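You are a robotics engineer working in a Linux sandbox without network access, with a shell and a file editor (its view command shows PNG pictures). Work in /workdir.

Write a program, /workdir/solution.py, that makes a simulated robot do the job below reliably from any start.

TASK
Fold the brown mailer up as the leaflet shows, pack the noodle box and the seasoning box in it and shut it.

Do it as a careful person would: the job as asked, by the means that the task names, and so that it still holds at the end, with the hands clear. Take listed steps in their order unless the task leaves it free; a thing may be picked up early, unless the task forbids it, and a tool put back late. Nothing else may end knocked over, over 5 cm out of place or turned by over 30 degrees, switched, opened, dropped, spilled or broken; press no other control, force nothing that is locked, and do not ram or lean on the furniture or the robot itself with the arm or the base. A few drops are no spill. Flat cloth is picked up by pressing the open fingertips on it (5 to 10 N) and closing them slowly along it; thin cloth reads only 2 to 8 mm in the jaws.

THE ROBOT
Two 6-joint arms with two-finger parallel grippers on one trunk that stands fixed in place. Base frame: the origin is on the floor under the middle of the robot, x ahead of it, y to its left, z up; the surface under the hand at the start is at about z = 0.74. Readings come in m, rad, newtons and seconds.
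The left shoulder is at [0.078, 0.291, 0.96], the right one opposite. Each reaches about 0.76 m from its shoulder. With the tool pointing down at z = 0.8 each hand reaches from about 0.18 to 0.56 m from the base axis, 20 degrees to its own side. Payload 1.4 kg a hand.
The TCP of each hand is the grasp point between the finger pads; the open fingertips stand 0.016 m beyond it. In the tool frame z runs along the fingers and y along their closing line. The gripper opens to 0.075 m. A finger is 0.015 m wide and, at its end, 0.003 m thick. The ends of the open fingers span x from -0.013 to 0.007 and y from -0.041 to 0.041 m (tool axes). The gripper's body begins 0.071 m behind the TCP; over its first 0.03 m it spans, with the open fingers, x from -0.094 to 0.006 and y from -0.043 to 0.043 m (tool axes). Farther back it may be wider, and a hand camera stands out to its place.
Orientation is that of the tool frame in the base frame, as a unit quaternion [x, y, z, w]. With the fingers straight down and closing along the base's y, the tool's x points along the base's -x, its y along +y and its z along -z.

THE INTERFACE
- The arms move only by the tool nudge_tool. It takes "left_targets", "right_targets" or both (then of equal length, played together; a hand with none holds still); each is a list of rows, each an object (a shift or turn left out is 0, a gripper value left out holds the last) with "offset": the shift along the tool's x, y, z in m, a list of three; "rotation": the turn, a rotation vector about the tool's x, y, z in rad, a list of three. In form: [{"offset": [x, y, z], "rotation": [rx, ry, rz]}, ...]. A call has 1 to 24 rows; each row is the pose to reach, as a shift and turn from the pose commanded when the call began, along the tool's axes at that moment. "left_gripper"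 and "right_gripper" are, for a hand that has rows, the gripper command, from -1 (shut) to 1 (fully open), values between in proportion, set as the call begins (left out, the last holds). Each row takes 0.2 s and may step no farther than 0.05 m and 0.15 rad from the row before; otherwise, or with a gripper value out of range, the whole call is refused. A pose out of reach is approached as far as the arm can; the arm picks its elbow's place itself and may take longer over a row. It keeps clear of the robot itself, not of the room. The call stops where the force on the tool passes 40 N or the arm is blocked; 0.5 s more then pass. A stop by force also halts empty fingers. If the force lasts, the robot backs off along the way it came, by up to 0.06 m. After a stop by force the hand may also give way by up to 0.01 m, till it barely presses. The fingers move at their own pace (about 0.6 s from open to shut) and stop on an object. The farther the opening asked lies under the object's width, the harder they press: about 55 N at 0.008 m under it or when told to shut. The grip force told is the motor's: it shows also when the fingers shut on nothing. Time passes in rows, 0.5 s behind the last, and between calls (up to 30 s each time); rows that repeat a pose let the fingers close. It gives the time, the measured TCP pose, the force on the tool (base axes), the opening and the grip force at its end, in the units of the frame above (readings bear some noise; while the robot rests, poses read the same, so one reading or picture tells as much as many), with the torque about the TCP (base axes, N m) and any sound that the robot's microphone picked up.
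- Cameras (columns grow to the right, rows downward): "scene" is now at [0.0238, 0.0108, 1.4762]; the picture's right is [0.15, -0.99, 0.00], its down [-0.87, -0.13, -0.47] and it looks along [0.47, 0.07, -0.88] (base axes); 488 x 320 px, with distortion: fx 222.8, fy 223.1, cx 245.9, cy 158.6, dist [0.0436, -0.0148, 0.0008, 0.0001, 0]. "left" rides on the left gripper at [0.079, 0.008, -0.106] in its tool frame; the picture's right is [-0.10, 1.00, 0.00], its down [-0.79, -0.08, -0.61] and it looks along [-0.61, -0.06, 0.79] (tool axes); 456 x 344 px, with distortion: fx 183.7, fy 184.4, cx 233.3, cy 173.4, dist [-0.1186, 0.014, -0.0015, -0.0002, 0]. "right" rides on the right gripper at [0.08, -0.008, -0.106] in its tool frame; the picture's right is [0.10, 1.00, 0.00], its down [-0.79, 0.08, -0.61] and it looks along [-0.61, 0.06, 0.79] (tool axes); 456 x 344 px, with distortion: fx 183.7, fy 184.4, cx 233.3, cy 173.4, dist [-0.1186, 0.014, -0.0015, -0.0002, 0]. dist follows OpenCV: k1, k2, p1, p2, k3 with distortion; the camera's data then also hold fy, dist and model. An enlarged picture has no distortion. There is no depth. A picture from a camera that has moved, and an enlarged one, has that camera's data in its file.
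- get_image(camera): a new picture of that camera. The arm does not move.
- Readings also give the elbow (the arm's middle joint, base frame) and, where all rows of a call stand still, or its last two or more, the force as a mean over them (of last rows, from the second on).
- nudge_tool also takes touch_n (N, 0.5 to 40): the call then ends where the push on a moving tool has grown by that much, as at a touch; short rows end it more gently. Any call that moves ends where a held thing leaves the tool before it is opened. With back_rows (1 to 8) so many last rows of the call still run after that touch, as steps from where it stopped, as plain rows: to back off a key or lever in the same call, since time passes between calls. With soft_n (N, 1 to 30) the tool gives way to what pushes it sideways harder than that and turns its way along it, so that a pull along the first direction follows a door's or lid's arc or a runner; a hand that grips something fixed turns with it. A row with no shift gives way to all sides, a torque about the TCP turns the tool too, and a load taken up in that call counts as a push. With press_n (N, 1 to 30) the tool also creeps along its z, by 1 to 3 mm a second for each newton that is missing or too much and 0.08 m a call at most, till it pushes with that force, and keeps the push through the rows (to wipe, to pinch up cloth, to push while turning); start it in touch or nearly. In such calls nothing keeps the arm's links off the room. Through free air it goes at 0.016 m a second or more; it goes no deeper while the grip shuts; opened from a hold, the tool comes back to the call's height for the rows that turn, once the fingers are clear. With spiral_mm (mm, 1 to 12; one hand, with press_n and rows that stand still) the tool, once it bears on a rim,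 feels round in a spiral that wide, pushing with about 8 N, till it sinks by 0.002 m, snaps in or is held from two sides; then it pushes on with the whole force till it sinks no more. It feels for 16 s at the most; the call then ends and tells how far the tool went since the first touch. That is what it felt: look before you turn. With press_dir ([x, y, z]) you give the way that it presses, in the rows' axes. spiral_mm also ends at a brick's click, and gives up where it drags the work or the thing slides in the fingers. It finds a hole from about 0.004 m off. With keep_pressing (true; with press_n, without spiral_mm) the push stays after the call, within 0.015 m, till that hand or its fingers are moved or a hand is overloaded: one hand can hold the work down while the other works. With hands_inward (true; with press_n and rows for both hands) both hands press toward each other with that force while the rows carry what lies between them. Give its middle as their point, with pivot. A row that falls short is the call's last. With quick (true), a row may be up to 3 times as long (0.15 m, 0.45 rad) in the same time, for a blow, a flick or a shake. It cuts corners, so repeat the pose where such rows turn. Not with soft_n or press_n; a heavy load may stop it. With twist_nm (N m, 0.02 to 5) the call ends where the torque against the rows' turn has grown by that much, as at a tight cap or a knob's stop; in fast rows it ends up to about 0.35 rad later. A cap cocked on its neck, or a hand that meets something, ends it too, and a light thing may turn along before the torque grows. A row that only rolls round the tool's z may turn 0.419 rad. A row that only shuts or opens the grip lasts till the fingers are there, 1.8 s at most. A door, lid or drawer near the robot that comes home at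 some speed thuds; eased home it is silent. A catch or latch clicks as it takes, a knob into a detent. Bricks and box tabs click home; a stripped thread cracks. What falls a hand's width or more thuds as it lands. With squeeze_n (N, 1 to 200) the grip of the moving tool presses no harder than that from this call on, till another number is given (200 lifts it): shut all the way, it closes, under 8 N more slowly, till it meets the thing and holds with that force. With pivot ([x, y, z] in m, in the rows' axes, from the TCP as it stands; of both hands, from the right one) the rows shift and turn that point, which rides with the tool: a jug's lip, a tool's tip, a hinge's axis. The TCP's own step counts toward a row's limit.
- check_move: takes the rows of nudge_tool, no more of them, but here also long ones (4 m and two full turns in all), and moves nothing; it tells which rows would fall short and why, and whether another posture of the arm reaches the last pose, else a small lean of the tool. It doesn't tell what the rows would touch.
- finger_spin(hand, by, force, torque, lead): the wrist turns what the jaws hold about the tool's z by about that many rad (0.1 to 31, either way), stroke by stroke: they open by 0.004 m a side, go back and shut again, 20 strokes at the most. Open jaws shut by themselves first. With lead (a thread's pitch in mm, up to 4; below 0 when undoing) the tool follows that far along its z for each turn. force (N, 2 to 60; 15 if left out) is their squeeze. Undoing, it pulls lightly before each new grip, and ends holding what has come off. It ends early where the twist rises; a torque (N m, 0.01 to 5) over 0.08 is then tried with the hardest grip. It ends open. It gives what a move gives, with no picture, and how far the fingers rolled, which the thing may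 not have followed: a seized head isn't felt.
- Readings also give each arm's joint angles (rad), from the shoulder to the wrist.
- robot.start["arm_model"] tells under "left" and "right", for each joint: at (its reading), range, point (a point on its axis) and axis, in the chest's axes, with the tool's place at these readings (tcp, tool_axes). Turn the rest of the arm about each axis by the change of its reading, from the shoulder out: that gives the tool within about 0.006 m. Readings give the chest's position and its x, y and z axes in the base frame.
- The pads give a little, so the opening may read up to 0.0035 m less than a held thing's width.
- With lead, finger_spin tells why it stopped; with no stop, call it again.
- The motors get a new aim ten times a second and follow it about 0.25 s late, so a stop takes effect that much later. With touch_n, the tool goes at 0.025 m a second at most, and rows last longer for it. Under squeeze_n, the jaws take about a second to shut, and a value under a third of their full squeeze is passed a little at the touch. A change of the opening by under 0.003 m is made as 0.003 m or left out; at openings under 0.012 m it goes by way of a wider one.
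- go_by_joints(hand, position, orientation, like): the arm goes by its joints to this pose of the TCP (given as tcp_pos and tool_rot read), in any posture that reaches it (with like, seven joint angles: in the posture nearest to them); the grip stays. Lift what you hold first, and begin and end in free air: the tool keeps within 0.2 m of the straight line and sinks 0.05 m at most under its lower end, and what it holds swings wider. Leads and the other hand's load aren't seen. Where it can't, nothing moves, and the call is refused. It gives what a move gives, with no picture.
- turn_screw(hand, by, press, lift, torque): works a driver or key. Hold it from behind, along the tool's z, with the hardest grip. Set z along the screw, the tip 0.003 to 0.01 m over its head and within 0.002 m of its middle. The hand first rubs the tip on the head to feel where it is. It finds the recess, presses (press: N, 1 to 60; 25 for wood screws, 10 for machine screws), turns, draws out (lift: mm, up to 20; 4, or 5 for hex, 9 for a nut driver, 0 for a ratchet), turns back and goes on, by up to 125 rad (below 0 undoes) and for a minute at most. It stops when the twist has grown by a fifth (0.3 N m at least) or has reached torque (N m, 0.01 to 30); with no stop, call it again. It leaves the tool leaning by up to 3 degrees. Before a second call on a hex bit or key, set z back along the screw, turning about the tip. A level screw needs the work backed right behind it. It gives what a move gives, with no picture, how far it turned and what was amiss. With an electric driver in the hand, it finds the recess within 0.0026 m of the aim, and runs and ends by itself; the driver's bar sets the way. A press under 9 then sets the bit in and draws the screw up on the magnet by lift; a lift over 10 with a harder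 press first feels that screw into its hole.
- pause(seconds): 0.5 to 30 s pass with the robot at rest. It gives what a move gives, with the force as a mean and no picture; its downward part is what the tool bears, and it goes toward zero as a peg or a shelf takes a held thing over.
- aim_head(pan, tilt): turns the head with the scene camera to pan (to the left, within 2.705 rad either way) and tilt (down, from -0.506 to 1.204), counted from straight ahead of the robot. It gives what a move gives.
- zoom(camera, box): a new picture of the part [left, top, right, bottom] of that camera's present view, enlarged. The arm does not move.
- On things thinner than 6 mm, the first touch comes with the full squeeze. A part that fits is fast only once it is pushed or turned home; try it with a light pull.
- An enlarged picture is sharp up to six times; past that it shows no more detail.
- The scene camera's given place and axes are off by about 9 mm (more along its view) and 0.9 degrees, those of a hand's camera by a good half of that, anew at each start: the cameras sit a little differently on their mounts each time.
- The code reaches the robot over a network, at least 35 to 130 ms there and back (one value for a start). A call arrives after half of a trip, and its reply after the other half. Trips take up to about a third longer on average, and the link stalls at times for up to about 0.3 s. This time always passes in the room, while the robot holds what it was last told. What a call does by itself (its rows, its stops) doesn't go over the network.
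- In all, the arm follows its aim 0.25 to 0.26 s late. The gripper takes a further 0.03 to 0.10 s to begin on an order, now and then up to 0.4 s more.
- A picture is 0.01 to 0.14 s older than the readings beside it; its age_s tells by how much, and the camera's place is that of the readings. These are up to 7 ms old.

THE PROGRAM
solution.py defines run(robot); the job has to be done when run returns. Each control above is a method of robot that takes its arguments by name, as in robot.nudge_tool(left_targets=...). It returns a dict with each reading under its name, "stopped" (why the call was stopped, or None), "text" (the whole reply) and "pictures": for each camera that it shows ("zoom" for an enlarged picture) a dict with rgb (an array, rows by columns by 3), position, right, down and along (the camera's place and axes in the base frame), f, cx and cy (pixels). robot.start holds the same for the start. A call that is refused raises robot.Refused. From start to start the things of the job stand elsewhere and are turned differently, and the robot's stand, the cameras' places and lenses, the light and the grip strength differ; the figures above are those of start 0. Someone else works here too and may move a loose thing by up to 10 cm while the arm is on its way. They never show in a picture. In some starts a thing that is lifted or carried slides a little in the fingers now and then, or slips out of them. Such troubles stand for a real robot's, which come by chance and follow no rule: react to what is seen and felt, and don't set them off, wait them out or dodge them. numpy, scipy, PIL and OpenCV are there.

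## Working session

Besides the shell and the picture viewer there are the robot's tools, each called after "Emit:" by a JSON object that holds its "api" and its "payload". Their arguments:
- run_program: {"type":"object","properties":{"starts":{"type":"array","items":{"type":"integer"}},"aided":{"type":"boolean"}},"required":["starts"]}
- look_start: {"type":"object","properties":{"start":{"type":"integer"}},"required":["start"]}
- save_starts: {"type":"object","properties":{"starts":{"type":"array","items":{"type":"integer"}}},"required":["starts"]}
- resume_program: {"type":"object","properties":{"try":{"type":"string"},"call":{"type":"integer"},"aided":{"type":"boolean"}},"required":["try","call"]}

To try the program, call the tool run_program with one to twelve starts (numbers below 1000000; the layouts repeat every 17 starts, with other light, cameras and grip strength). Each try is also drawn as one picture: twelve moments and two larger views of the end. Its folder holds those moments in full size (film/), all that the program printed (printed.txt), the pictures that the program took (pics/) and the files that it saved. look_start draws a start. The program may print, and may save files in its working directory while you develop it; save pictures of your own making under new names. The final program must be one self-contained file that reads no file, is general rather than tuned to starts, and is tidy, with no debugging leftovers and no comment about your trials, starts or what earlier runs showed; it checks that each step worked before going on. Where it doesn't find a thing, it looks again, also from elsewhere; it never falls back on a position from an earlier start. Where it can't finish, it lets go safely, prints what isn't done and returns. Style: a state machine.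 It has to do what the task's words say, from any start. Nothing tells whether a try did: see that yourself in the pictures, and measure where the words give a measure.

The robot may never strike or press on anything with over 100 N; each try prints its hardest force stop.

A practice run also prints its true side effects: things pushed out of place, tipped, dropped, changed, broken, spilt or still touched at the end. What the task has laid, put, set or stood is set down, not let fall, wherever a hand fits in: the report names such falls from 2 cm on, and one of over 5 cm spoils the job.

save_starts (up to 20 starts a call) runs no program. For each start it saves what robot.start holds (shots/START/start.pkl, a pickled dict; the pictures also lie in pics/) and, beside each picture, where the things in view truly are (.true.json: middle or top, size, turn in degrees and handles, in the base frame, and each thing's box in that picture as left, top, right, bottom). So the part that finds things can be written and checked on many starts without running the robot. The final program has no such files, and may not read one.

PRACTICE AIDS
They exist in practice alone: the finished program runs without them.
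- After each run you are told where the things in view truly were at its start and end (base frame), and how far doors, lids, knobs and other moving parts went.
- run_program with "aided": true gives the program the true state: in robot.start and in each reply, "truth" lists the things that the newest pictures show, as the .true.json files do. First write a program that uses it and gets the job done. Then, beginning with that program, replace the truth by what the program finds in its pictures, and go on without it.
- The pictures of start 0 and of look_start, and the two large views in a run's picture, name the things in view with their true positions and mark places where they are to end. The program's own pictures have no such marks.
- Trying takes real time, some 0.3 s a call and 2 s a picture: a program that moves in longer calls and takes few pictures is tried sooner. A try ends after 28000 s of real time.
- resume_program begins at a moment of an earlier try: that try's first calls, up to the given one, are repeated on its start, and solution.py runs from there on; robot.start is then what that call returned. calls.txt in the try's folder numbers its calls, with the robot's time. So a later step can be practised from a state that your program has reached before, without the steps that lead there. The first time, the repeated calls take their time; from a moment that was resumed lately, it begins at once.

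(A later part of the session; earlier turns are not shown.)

```bash
cd /workdir && ls && ls src dev && wc -l src/*
```

```text
dev
log.txt
pics
runs
shots
solution.py
src
start0
dev:
blank_raw.png
build.py
cal.py
common.py
detail.py
dry.py
e1.py
e2.py
e3.py
e4.py
ed.py
ex.py
exp.sh
fit0.py
fit1.py
hooks.py
kin.py
l.sh
last.sh
lib0.py
lk.py
load.py
mc_slide.py
mk.sh
mock.py
mont.py
names.py
ov.sh
plan.py
smoke.py
src_055
src_057
src_059
src_062
src_063
st.sh
x1.py
x2.py
x3.py
x4.py
x5.py
x6.py
x7.py

src:
a_geom.py
b_arm.py
c_model.py
d_body.py
e_vision.py
f_calib.py
g_survey.py
h_work.py
i_place.py
j_fold.py
k_steps.py
l_shut.py
m_job.py
   118 src/a_geom.py
   260 src/b_arm.py
   133 src/c_model.py
   154 src/d_body.py
   160 src/e_vision.py
    61 src/f_calib.py
   120 src/g_survey.py
   240 src/h_work.py
   204 src/i_place.py
   146 src/j_fold.py
   338 src/k_steps.py
   248 src/l_shut.py
    88 src/m_job.py
  2270 total
```

```bash
cd /workdir && cat src/k_steps.py
```

```text
# ---------------------------------------------------------------- the leaflet's steps

SIDE_CREASES = "outer", "top", "inner"
BACK_GUESSES = [{"back": angle} for angle in (45, 65, 85)]


def ear_guesses(side):
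    return BACK_GUESSES, crease_guesses(("back ear", side)), crease_guesses(("front ear", side))


def levered_guesses(wall):
    """How far a wall's ears may have been bent back against the side flaps."""
    return [{(wall + " ear", side): angle for side in (1, -1)} for angle in (-10, -30, -50)]


def side_angles(side, outer, upper):
    """A side wall's creases, with the fold `upper` shared by the two along its top."""
    return {("outer", side): outer, ("top", side): upper / 2, ("inner", side): upper / 2}


def side_guesses(side):
    return [side_angles(side, *guess) for guess in ((0, 0), (30, 0), (50, 0), (50, 40), (50, 100), (90, 180))]


class Builder(Folder):

    @property
    def far(self):
        """The end of the mailer's x axis that points away from the robot, while its lid lies to a side."""
        return 1 if self.mailer.frame[0, 0] > 0 else -1

    def lift_edge(self, hinge, side, spot, edge, length):
        """Bends the tuck flap or the front wall a little, so that a finger gets under it."""
        for force in (5.3, 6.3, 7.3):
            self.slide_blank((50, 8))
            if self.mailer.angles[hinge] > 13:
                return
            holder, worker = self.arm_toward(-side * EY), self.arm_toward(side * EY)
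            self.hold_down(holder, spot, 20, attitude(90 * side, 45, 180, self.far))
            self.peel(worker, edge, -90 * side, length, force, 90 + 90 * self.far)
            self.let_go(holder)
            self.mailer = self.mailer.changed({hinge: 24})
            self.park()
            self.look_at_crease(hinge, 40)
        if self.mailer.angles[hinge] <= 13:
            raise Trouble("the %s edge does not come up" % hinge)

    def lift_edges(self):
        self.lift_edge("flap", 1, (0, 195), (0, FLAP_END), FLAP_END - FLAP_Y)
        self.lift_edge("front", -1, (30 * self.far, 0), (30 * self.far, -121), 62)

    def raise_back(self, worker):
        """Raises the back wall half way, with a finger under the tuck flap."""
        start, flap = self.mailer.angles["back"], self.mailer.angles["flap"]

        def under_flap(back, lid, flap):
            angles = {"back": back, "lid": lid, "flap": flap}
            return self.bearing(angles, "flap", (0, 275), attitude(270, 55, 180, self.far))

        self.slip_under(worker, under_flap(start, 0, flap - 6)[0], self.mailer.frame[:3, 1])
        way = [under_flap(a, 12 * min(1, (a - start) / 24), flap + 5 * min(1, (a - start) / 24))
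               for a in (start + 4, start + 8, *np.linspace(start + 12, 104, 13))]
        self.move({worker: [worker.pushing(T, normal) for T, normal in way]}, step=20, rest=1)
        say(self, worker, tag="raise")
        self.read(self.robot.pause(seconds=5))
        self.move({worker: [under_flap(a, lid, flap)[0] for a, lid in ((92, 9), (80, 5), (68, 2), (56, 0), (44, 0))]},
                  step=25)
        self.mailer = self.mailer.changed({"back": 54})
        if self.look_at_crease("back") < 40:
            raise Trouble("the back wall does not come up")

    def fold_back(self):
        self.slide_blank((50, 8))
        holder, worker = self.arm_toward(-EY), self.arm_toward(EY)
        self.hold_down(holder, (0, -32), 15, *(attitude(90, lean, 180, self.far) for lean in (35, 47, 58)))
        if self.mailer.angles["back"] < 40:
            self.raise_back(worker)
        outward, start = self.mailer.frame[:3, 1], self.mailer.angles["back"] - 10
        turned = schedule(self.far, (95, 270, 65, 180), (140, 270, 35, 180))
        T = self.bearing({"back": start}, "back", (0, 108), turned(start))[0]
        self.travel(worker, pose(80 * outward + 5 * EZ) @ T, 0, keep=8)
        self.bend(worker, "back", (0, 108), turned, start, 150 + 3 * self.failures, 25,
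                  ramp((50, 0), (80, 3), (134, 4), (146, 10)))
        self.move({worker: [pose(60 * outward + 10 * EZ) @ worker.pose]})
        self.let_go(holder)
        self.park()
        self.look_at_mailer(crease_guesses("back"), levered_guesses("back"))
        if self.mailer.angles["back"] < 83 - 2 * self.failures:
            raise Trouble("the back wall springs back")

    def fold_front(self):
        self.slide_blank((50, 8))
        holder, worker = self.arm_toward(EY), self.arm_toward(-EY)
        self.hold_down(holder, (-24 * self.far, 26), 15, attitude(26, 28, 180, self.far))
        outward, spot = -self.mailer.frame[:3, 1], (-24 * self.far, -106)
        turned = schedule(self.far, (40, 90, 55, 180), (100, 90, 64, 180))
        start = self.mailer.angles["front"]
        self.slip_under(worker, self.bearing({"front": start - 6}, "front", spot, turned(start))[0], outward)
        self.bend(worker, "front", spot, turned, start + 4, 155 + 2 * self.failures, 25,
                  ramp((25, 0), (45, 3), (134, 3), (146, 10)))
        self.move({worker: [pose(40 * outward + 40 * EZ) @ worker.pose]})
        self.let_go(holder)
        self.park()
        self.look_at_mailer(crease_guesses("front"), levered_guesses("front"))
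        if self.mailer.angles["front"] < 82 - 2 * self.failures:
            raise Trouble("the front wall springs back")

    def front_grasp(self, x, lean, side):
        """A hand that pinches the front wall and leans toward this end of it."""
        wall = inverse(self.mailer.frame) @ self.mailer.frames()["front"]
        return pose(apply(wall, (x * side, -98, CARD / 2))) @ attitude(180, lean, 0, side)

    def face_front(self):
        """Takes the mailer by its front wall to where this faces the robot, unless it stands there."""
        goal = placed(max(380, self.near_edge + 72), 0, -90)
        for _ in range(4):
            self.look_at_mailer()
            if (vec(*apart(self.mailer.frame, goal)) < (20, 6)).all() and self.mailer.frame[0, 3] > self.near_edge + 65:
                return
            way = line(self.mailer.frame, goal)
            holds = [(self.right if side > 0 else self.left, self.front_grasp(x, lean, side))
                     for x, lean in ((35, 20), (26, 47), (0, 5)) for side in (-self.far, self.far)]
            holds = [(arm, grasp) for arm, grasp in holds if arm.margin([T @ grasp for T in way]) > 0.05
                     and self.can_reach(arm, [way[0] @ grasp @ shift(z=-z) for z in (0, 55)], 26, self.room(arm, ["front"]))]
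            if not holds:
                raise Trouble("no hand can turn the mailer")
            arm, grasp = holds[0]
            self.pinch(arm, grasp)
            self.move({arm: [T @ grasp for T in line(self.mailer.frame, goal)]}, step=20, swing=5, rest=2)
            self.mailer = self.mailer.changed(frame=goal)
            if self.fit_mailer(spread=LYING * 2):
                self.move({arm: [goal @ inverse(self.mailer.frame) @ arm.aim]}, step=8, swing=3, rest=2)
                self.mailer = self.mailer.changed(frame=goal)
            say(self, arm, tag="turned")
            self.let_loose()
        raise Trouble("the mailer does not come round")

    def hold_front(self, side, force):
        """The hand that does not work on this side pinches the front wall and presses the mailer on the table."""
        self.face_front()
        holder, grasp = self.arm_toward(-side * EX), self.front_grasp(26, 47, -side)
        self.pinch(holder, grasp)
        self.move({holder: [holder.pushing(self.mailer.frame @ grasp, -force * EZ)]}, step=4, rest=1)

    def let_loose(self):
        """The holding hand lets go of the front wall."""
        holder = self.holder
        self.move({holder: [holder.pose]})
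        self.grip({holder: 26})
        self.move({holder: [holder.aim @ shift(z=-55)]}, step=20)
        self.park(holder)

    def fold_ear(self, wall, side, goal):
        """Folds an ear over so far that it stays square to its wall. The back wall yields meanwhile."""
        worker, hinge, back = self.arm_toward(side * EX), (wall + " ear", side), self.mailer.angles["back"]
        start, give = self.mailer.angles[hinge] - 14, None
        if wall == "front":
            spot, choices = (137 * side, -83), [schedule(side, (20, 163, 40, 217), (145, 188, 38, 195))]
        else:
            spot = 134 * side, 83
            choices = [schedule(side, (20, azimuth, 49, 285), (145, 110, 47, 250)) for azimuth in (193, 187, 181)]
            give = None if "back" in self.locked else ramp((100, back), (147, min(back, 76)))
        for turned in choices:
            before = self.bearing({hinge: start}, hinge, spot, turned(start))[0] @ shift(z=-40)
            if self.can_reach(worker, [before], 0, Room([], self.far_limit), gap=6):
                break
        self.travel(worker, before, 0, keep=8)
        self.bend(worker, hinge, spot, turned, start, goal, give=give)
        self.move({worker: [worker.pose @ shift(z=-60)]})

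    def right_back(self, side):
        """Brings the back wall upright again, by a push on a wing of the lid."""
        worker, turned = self.arm_toward(side * EX), attitude(172, 55, 0, side)
        start = self.mailer.angles["back"] - 9

        def at(angle):
            return self.bearing({"back": angle}, ("wing", side), (125 * side, 190), turned)[0]

        self.travel(worker, at(start) @ shift(z=-50), 0, keep=10)
        self.move({worker: [at(angle) for angle in np.linspace(start, 94, 6)]}, step=15, rest=2)
        say(self, worker, tag="upright")
        self.move({worker: [at(86), at(78), at(72), at(72) @ shift(z=-60)]}, step=12)
        self.mailer = self.mailer.changed({"back": 86})

    def set_ears(self, side):
        """Makes the ears of a side stand square and the back wall upright, pushing further each time."""
        pushes = {"back": 0, "front": 0, "wall": 0}
        while max(pushes.values()) < 4:
            self.look_at_mailer(*ear_guesses(side))
            angles = self.mailer.angles
            open_ears = [wall for wall in ("back", "front") if angles[wall + " ear", side] < 85]
            if angles["back"] < (62 if open_ears else 85 - 2 * pushes["wall"]):
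                self.right_back(side)
                pushes["wall"] += 1
            elif open_ears:
                self.fold_ear(open_ears[0], side, min(156 + 5 * pushes[open_ears[0]], 166))
                pushes[open_ears[0]] += 1
            else:
                return
        raise Trouble("the ears do not stay square")

    def fold_ears(self, side):
        self.hold_front(side, 14)
        self.set_ears(side)
        self.park(self.arm_toward(side * EX))
        self.let_loose()

    def raise_side(self, side):
        """Tilts the mailer so that a finger gets under a side flap, and folds this up."""
        worker, holder = self.arm_toward(side * EX), self.holder
        grasp, turned = self.front_grasp(26, 47, -side), attitude(180, 55, 270, side)
        frame = self.mailer.frame
        outward = side * frame[:3, 0]

        def under(angle, radius):
            return self.bearing({("outer", side): angle}, ("outer", side), (side * (SIDE_X + radius), -35), turned)

        self.travel(worker, pose(40 * outward + 30 * EZ) @ under(0, 125)[0], 0)
        self.move({holder: [frame @ turn(EY, -7 * side, (-SIDE_X * side, 0, 0)) @ grasp]}, step=5, swing=2, rest=1)
        say(self, holder, tag="tilted")
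        self.slip_under(worker, under(0, 112)[0], outward)
        self.move({holder: [holder.pushing(frame @ grasp, -12 * EZ)], worker: [under(12, 114)[0]]}, step=6, swing=2, rest=1)
        way = [under(*key) for key in ((22, 114), (32, 112), (42, 108), (50, 95), (56, 75), (60, 52))]
        self.move({worker: [worker.pushing(T, 1.5 * normal) for T, normal in way]}, step=14)
        say(self, worker, tag="raised")
        self.bend(worker, ("outer", side), (side * (SIDE_X + 52), -35), lambda angle: turned, 66, 96, 6)
        self.move({worker: [pose(70 * outward + 10 * EZ) @ worker.pose]})
        self.park(worker)
        self.look_at_mailer(side_guesses(side))
        if self.mailer.angles["outer", side] < 35:
            raise Trouble("the side wall does not come up")

    def astride(self, side, angles, depth, tilt, width=None):
        """An open hand with one fingertip on the inner wall, `depth` from its crease, and the other outside.

        Gives its pose, the way the fingertip pushes and the opening at which the other one meets the outer wall.
        """
        turned = turn(EY, side * tilt) @ attitude(90, 40 - tilt / 5, 270)
        angles = {(name, side): a for name, a in zip(SIDE_CREASES, angles)}
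        T, normal = self.bearing(angles, ("inner", side), (side * (INNER_X + depth), -5), turned)
        if width is None:
            width = (SIDE_X + CARD / 2 - side * (inverse(self.mailer.frame) @ T)[0, 3]) / cos(tilt) - 2
        across = T[:3, 1] * np.sign(side * T[:3, 1] @ self.mailer.frame[:3, 0])
        return pose((width / 2 + 2) * across) @ T, normal, width

    def roll_side(self, side):
        worker = self.arm_toward(side * EX)
        outward = side * self.mailer.frame[:3, 0]
        opening = self.astride(side, (90, 90, 0), 18, 55)[2]

        def opened(outer, top, force):
            T, normal, _ = self.astride(side, (outer, top, 0), 18, 55, opening)
            return worker.pushing(T, force * normal - 5 * (top / 90) ** 2 * outward)

        start = self.mailer.angles["outer", side] - 5
        self.travel(worker, pose(35 * outward) @ opened(start, 0, 0), opening, keep=8)
        self.move({worker: [opened(a, 0, 1) for a in np.linspace(start, 90, 5)]}, step=12)
        for tops in ((8, 20, 35), (50, 65), (80, 92)):
            self.move({worker: [opened(90, top, 7) for top in tops]}, step=6, rest=1)
            say(self, worker, tag="top %d" % tops[-1])
            if np.linalg.norm(worker.push) > 24:
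                raise Trouble("the side wall does not roll over the ears")
        for top, inner, depth, tilt, down in ((95, 15, 22, 45, 6), (95, 30, 28, 28, 5), (95, 46, 35, 10, 3), (95, 60, 42, 0, 1)):
            T, _, width = self.astride(side, (90, top, inner), depth, tilt)
            self.move({worker: [worker.pushing(T, -5 * outward - down * EZ)]}, {worker: width}, swing=5, rest=1, squeeze_n=25)
            say(self, worker, tag="close %d" % width)

    def on_side(self, side, width, tilt=0):
        """A hand astride the double wall, with its outer finger against it."""
        at = shift(side * (SIDE_X + CARD / 2 - width / 2), -5, 24)
        return self.mailer.frame @ at @ turn(EY, side * tilt) @ attitude(90, 40, 270)

    def regrasp_side(self, side):
        worker, T = self.arm_toward(side * EX), self.on_side(side, 16)
        self.travel(worker, shift(z=60) @ T, 34, keep=8)
        self.move({worker: [T]}, step=12, rest=1)

    def squeeze_side(self, side):
        """Rocks the shut jaws till the tabs stand over their slots; a last tilt inward shears them down."""
        worker, outward = self.arm_toward(side * EX), side * self.mailer.frame[:3, 0]

        def rock(tilt, down=3):
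            T = worker.pushing(self.on_side(side, worker.width, tilt), -3 * outward - down * EZ)
            self.move({worker: [T]}, {worker: 0}, swing=4, rest=1, squeeze_n=25)
            say(self, worker, tag="rock %d" % tilt)
            return worker.width < 10.3

        home = 0
        for tilt in (0,) + (8, -2) * 7:
            home += rock(tilt)
            if home == 2:
                break
        for tilt in (-6, -9 - self.failures):
            rock(tilt, 8)
        self.move({worker: [worker.pose]})
        self.grip({worker: worker.width + 20})
        self.move({worker: [shift(z=75) @ worker.aim]}, step=20)
        self.mailer = self.mailer.changed(side_angles(side, 90, 180))
        self.park(worker)
        self.look_at_mailer(side_guesses(side))
        say(self, worker, tag="rolled")
        if self.mailer.angles["outer", side] < 78:
            raise Trouble("the inner wall does not stay down")

    def seat_side(self, side):
        """Presses on the rolled wall's top, so that its tabs go home."""
        worker = self.arm_toward(side * EX)
        T = self.mailer.frame @ touching(vec(92 * side, 0, 67), -EZ, attitude(94, 30, 0, side))
        beside = pose(25 * side * self.mailer.frame[:3, 0] + 28 * EZ) @ T
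        self.travel(worker, beside, 0, keep=10)
        self.move({worker: [shift(z=14) @ T, shift(z=6) @ T, T]}, step=8, rest=1)
        for force in (10, 22):
            self.move({worker: [worker.pushing(shift(z=-1) @ T, -force * EZ)]}, rest=2)
            say(self, worker, tag="seat %d %s" % (force, worker.force))
        self.move({worker: [worker.pose, shift(z=14) @ T, beside]}, step=8)
        self.park(worker)

    def fold_side(self, side):
        """Makes a double side wall round the ears."""
        self.hold_front(side, 12)
        if self.mailer.angles["outer", side] < 35:
            self.set_ears(side)
            self.raise_side(side)
        rolled = self.mailer.angles["outer", side] >= 78
        self.clicks *= rolled
        if not self.clicks:
            (self.regrasp_side if rolled else self.roll_side)(side)
            self.squeeze_side(side)
            self.seat_side(side)
        self.let_loose()
        self.look_at_mailer(side_guesses(side))
        if self.mailer.angles["outer", side] < 78 or not self.clicks:
            raise Trouble("the side wall's tabs have not gone home")
        square = ["front", "back"] + [(name, side) for name in SIDE_CREASES + ("front ear", "back ear")]
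        self.mailer = self.mailer.changed(dict.fromkeys(square, 90.0))
        self.locked |= set(square)
```

```bash
cd /workdir && cat src/j_fold.py src/m_job.py
```

```text
# ---------------------------------------------------------------- folding

FINGER_END = np.array(block((-9, 6), (-3, 3), (0,)), float)
PEEL_WIDTH = 30.0


def set_angle(folded):
    """The angle to which a crease springs back after it has been held at this fold."""
    return 0.64 * folded - 7


def attitude(azimuth, lean, camera, side=1):
    """A hand that leans from the vertical to point toward an azimuth, with its camera toward another.

    The azimuths count from the mailer's x axis, or from its mirror image if `side` is -1.
    """
    pointing = vec(side * cos(azimuth) * sin(lean), sin(azimuth) * sin(lean), -cos(lean))
    return hand((0, 0, 0), pointing, vec(side * cos(camera), sin(camera), 0))


def schedule(side, *keys):
    """The attitude for each angle of a crease, from keys (angle, azimuth, lean, camera)."""
    angles, *columns = zip(*keys)
    return lambda angle: attitude(*(np.interp(angle, angles, c) for c in columns), side)


def ramp(*keys):
    """The function that runs straight through these keys (argument, value)."""
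    return lambda x: np.interp(x, *zip(*keys))


def touching(point, direction, turned):
    """Pose of a shut hand whose fingers' end meets a face at this point, going in this direction."""
    R = pose(R=turned[:3, :3])
    return pose(point - direction * (apply(R, FINGER_END) @ direction).max()) @ R


class Folder(Mover):

    def arm_toward(self, direction):
        """The arm on the side to which this direction of the mailer's frame points."""
        return self.left if (self.mailer.frame[:3, :3] @ direction)[1] > 0 else self.right

    def hold_down(self, arm, spot, force, *attitudes):
        """Pins the mailer with shut fingertips on a spot that lies flat, and rolls the hand through these attitudes."""
        pinnings = [touching(vec(*spot, CARD), -EZ, turned) for turned in attitudes]
        self.approach(arm, self.mailer.frame @ pinnings[0] @ shift(z=-45), 0)
        self.holder, way = arm, [self.mailer.frame @ T for T in pinnings]
        self.move({arm: [way[0] @ shift(z=-8), way[0]] + [arm.pushing(shift(z=-2) @ T, -force * EZ) for T in way]},
                  step=10, swing=4, rest=1)
        say(self, arm, tag="hold")
        if abs(arm.pose[2, 3] - way[-1][2, 3]) > 7 or arm.push[2] > -force / 2:
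            raise Trouble("the %s hand does not bear on the card" % arm.name)
        self.fit_mailer()

    def pinch(self, arm, grasp, opening=26.0):
        """Takes an upright panel between the fingers; `grasp` is the hand's pose in the mailer's frame."""
        self.approach(arm, self.mailer.frame @ grasp @ shift(z=-55), opening)
        self.holder, T = arm, self.mailer.frame @ grasp
        self.move({arm: [T @ shift(z=-45), T]}, step=15, rest=1)
        self.grip({arm: 0}, squeeze_n=200)
        say(self, arm, tag="pinch %.1f" % arm.width)
        if not 1 < arm.width < 7:
            raise Trouble("the %s hand has not got hold of the wall" % arm.name)

    def let_go(self, arm):
        """Lifts fingertips off the card that they pin."""
        T = shift(z=14) @ arm.pose
        self.move({arm: [arm.pose, T]}, step=7, rest=1)
        self.move({arm: [T @ shift(z=-45)]})
        say(self, arm, tag="let go")

    def slip_under(self, arm, T, outward):
        """Brings shut fingertips down beside a raised edge and slides them to the pose T under it, off the table."""
        T = shift(z=max(0, TABLE + 8 - T[2, 3])) @ T
        self.travel(arm, pose(32 * outward + 25 * EZ) @ T, 0)
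        self.move({arm: [pose(30 * outward + 4 * EZ) @ T]}, step=12, rest=1)
        say(self, arm, tag="beside %.1f" % (T[2, 3] - TABLE + 4))
        sunk = np.clip(T[2, 3] + 4 - arm.pose[2, 3], 0, 8)
        self.move({arm: [pose(22 * outward + sunk * EZ) @ T, pose(sunk * EZ) @ T]}, step=8)
        say(self, arm, tag="under")

    def peel(self, arm, edge, inward, length, force, camera):
        """Bends a flat panel up by the friction of a finger that presses on its free edge.

        `inward` is the azimuth from the edge to the crease, `force` what it takes to break the crease.
        """
        frame = self.mailer.frame
        turned, edge = pose(R=frame[:3, :3]) @ attitude(inward, 4, camera), apply(frame, (*edge, 0))
        inward = frame[:3, :3] @ vec(cos(inward), sin(inward), 0)
        radial = 2.7 * force

        def finger_at(along, height):
            return pose(edge + (along + PEEL_WIDTH / 2) * inward + (height + 1) * EZ) @ turned

        self.travel(arm, finger_at(-14, 35), PEEL_WIDTH)
        self.move({arm: [finger_at(-14, 8), arm.pushing(finger_at(-14, -3), -5 * EZ),
                         arm.pushing(finger_at(-2, -3), (radial + 1) * inward - 4 * EZ)]},
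                  step=8, rest=1, squeeze_n=200)
        say(self, arm, tag="edge")
        way = []
        for a in range(5, 61, 5):
            across = force * min(1, a / 20)
            push = (radial * cos(a) + across * sin(a)) * inward + (across * cos(a) - radial * sin(a)) * EZ
            way.append(arm.pushing(finger_at(length * (1 - cos(a)) - 2, length * sin(a)), push))
        self.move({arm: way}, step=9, rest=1)
        say(self, arm, tag="peeled")
        top = length * sin(60)
        self.move({arm: [finger_at(length / 2, top + 2), finger_at(-12, top + 8), finger_at(-20, top + 28)]}, step=12)

    def bearing(self, angles, panel, spot, turned):
        """Pose of a shut hand that bears on a spot of a panel's outer face when the mailer is folded so."""
        frame = self.mailer.changed(angles).frames()[panel]
        return touching(apply(frame, (*spot, 0)), frame[:3, 2], self.mailer.frame @ turned), frame[:3, 2]

    def bend(self, arm, hinge, spot, turned, start, goal, seconds=10.0, effort=None, give=None):
        """Pushes a panel round its crease, lets the fold set and leaves the panel as it springs back.

        At each angle, `turned` gives the hand's attitude, `effort` its force and `give` how the parent panel yields.
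        """
        effort = effort or ramp((start, 0), (start + 30, 2))

        def at(angle):
            angles = {hinge: angle, **({PANELS[hinge].parent: give(angle)} if give else {})}
            return self.bearing(angles, hinge, spot, turned(angle))

        brisk = min(goal, 130)
        stages = [np.linspace(start, brisk, int((brisk - start) / 9) + 2)]
        stages += [[angle] for angle in np.linspace(brisk, goal, int(np.ceil((goal - brisk) / 4)) + 1)[1:]]
        for angles in stages:
            self.move({arm: [arm.pushing(at(a)[0], effort(a) * at(a)[1]) for a in angles]}, step=12, rest=1)
        T, normal = at(goal)
        for _ in range(3):
            short = (T[:3, 3] - arm.pose[:3, 3]) @ normal
            say(self, arm, tag="bend %s %.0f short %.1f" % (hinge, goal, short))
            if short < 1.0 or arm.push @ normal > 18:
                break
            self.move({arm: [pose(min(short, 4) * normal) @ arm.aim]}, rest=1)
        self.read(self.robot.pause(seconds=seconds))
        say(self, arm, tag="held")
        self.move({arm: [at(a)[0] for a in np.linspace(goal, set_angle(goal) - 16, 7)]}, step=15)
        self.mailer = self.mailer.changed({hinge: set_angle(goal)})
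        if hinge in ("front", "back"):
            self.mailer = self.mailer.changed({(hinge + " ear", side): 2 * (139 - goal) for side in (1, -1)})


# ---------------------------------------------------------------- the state machine

class Job(Packer):

    def find_things(self):
        self.move({arm: [shift(z=max(1, 930 - arm.pose[2, 3])) @ arm.pose] for arm in self.arms})
        self.park()
        self.search_mailer(Mailer(np.eye(4)), range(0, 360, 5))
        self.survey()
        for name in BOX_SIZES:
            self.look_at_box(name)

    def back_out(self, arm):
        """Frees a hand from whatever it touches; a box that it still holds goes back to where it was taken."""
        if arm.load and arm.width > 15:
            self.carry(arm, shift(z=15) @ arm.taken_at)
            return self.set_down(arm, arm.taken_at)
        arm.load = []
        if arm.pose[2, 3] > TABLE + 280 or abs(arm.aimed - PARKED).max() < 0.05:
            return
        self.sweep(arm, [arm.joints])
        if arm.width > 1.5:
            self.grip({arm: arm.width + 22})
        for upward in (0.2, 1.0, 5.0):
            T = pose(60 * unit(upward * EZ - arm.pose[:3, 2])) @ arm.pose
            if self.can_reach(arm, [T], arm.width, Room([], self.far_limit)):
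                return self.move({arm: [T]}, step=12)

    def recover(self, guesses):
        """Lets go, the holding hand last, and looks at the mailer before and after the arms are parked."""
        self.locked -= {hinge for group in guesses for hinge in group[0]}
        steps = [lambda arm=arm: self.back_out(arm) for arm in sorted(self.arms, key=lambda arm: arm is self.holder)]
        if self.mailer:
            steps += [lambda: self.look_at_mailer(*guesses), self.park, lambda: self.look_at_mailer(*guesses)]
        for step in steps:
            try:
                step()
            except (Trouble, self.robot.Refused) as trouble:
                print("While letting go:", trouble)


class State:
    """A step of the job, the state that follows it, and how the creases may stand if it breaks off."""

    def __init__(self, step, following, *guesses):
        self.step, self.following, self.guesses = step, following, guesses


STATES = {
    "find the things": State(Job.find_things, "calibrate the cameras"),
    "calibrate the cameras": State(lambda job: job.learn_errors(6), "make room"),
    "make room": State(Job.make_room, "slide the blank"),
    "slide the blank": State(Job.slide_blank, "calibrate the arms"),
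    "calibrate the arms": State(lambda job: job.learn_errors(9), "lift the edges"),
    "lift the edges": State(Job.lift_edges, "fold the back wall", crease_guesses("flap", 40), crease_guesses("front", 40)),
    "fold the back wall": State(Job.fold_back, "fold the front wall", crease_guesses("back")),
    "fold the front wall": State(Job.fold_front, "fold the right ears", crease_guesses("front")),
    "fold the right ears": State(lambda job: job.fold_ears(1), "fold the left ears", *ear_guesses(1)),
    "fold the left ears": State(lambda job: job.fold_ears(-1), "fold the right side", *ear_guesses(-1)),
    "fold the right side": State(lambda job: job.fold_side(1), "fold the left side", BACK_GUESSES, side_guesses(1)),
    "fold the left side": State(lambda job: job.fold_side(-1), "pack the noodle box", side_guesses(-1)),
    "pack the noodle box": State(lambda job: job.pack("noodle box"), "pack the seasoning box"),
    "pack the seasoning box": State(lambda job: job.pack("seasoning box"), "fold the right wing"),
    "fold the right wing": State(lambda job: job.fold_wing(1), "fold the left wing", crease_guesses(("wing", 1))),
    "fold the left wing": State(lambda job: job.fold_wing(-1), "shut the lid", crease_guesses(("wing", -1))),
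    "shut the lid": State(Job.shut, None),
}
MOST_FAILURES = 4


def run(robot):
    job, name = Job(robot), "find the things"
    while name:
        checkpoint(job, name)
        state = STATES[name]
        try:
            state.step(job)
            name, job.failures = state.following, 0
        except (Trouble, robot.Refused) as trouble:
            print("Trouble in '%s': %s" % (name, trouble))
            job.failures += 1
            job.recover(state.guesses)
            if job.failures >= MOST_FAILURES:
                print("Not done:", ", ".join(list(STATES)[list(STATES).index(name):]))
                return
    print("The mailer is folded, packed and shut.")
```

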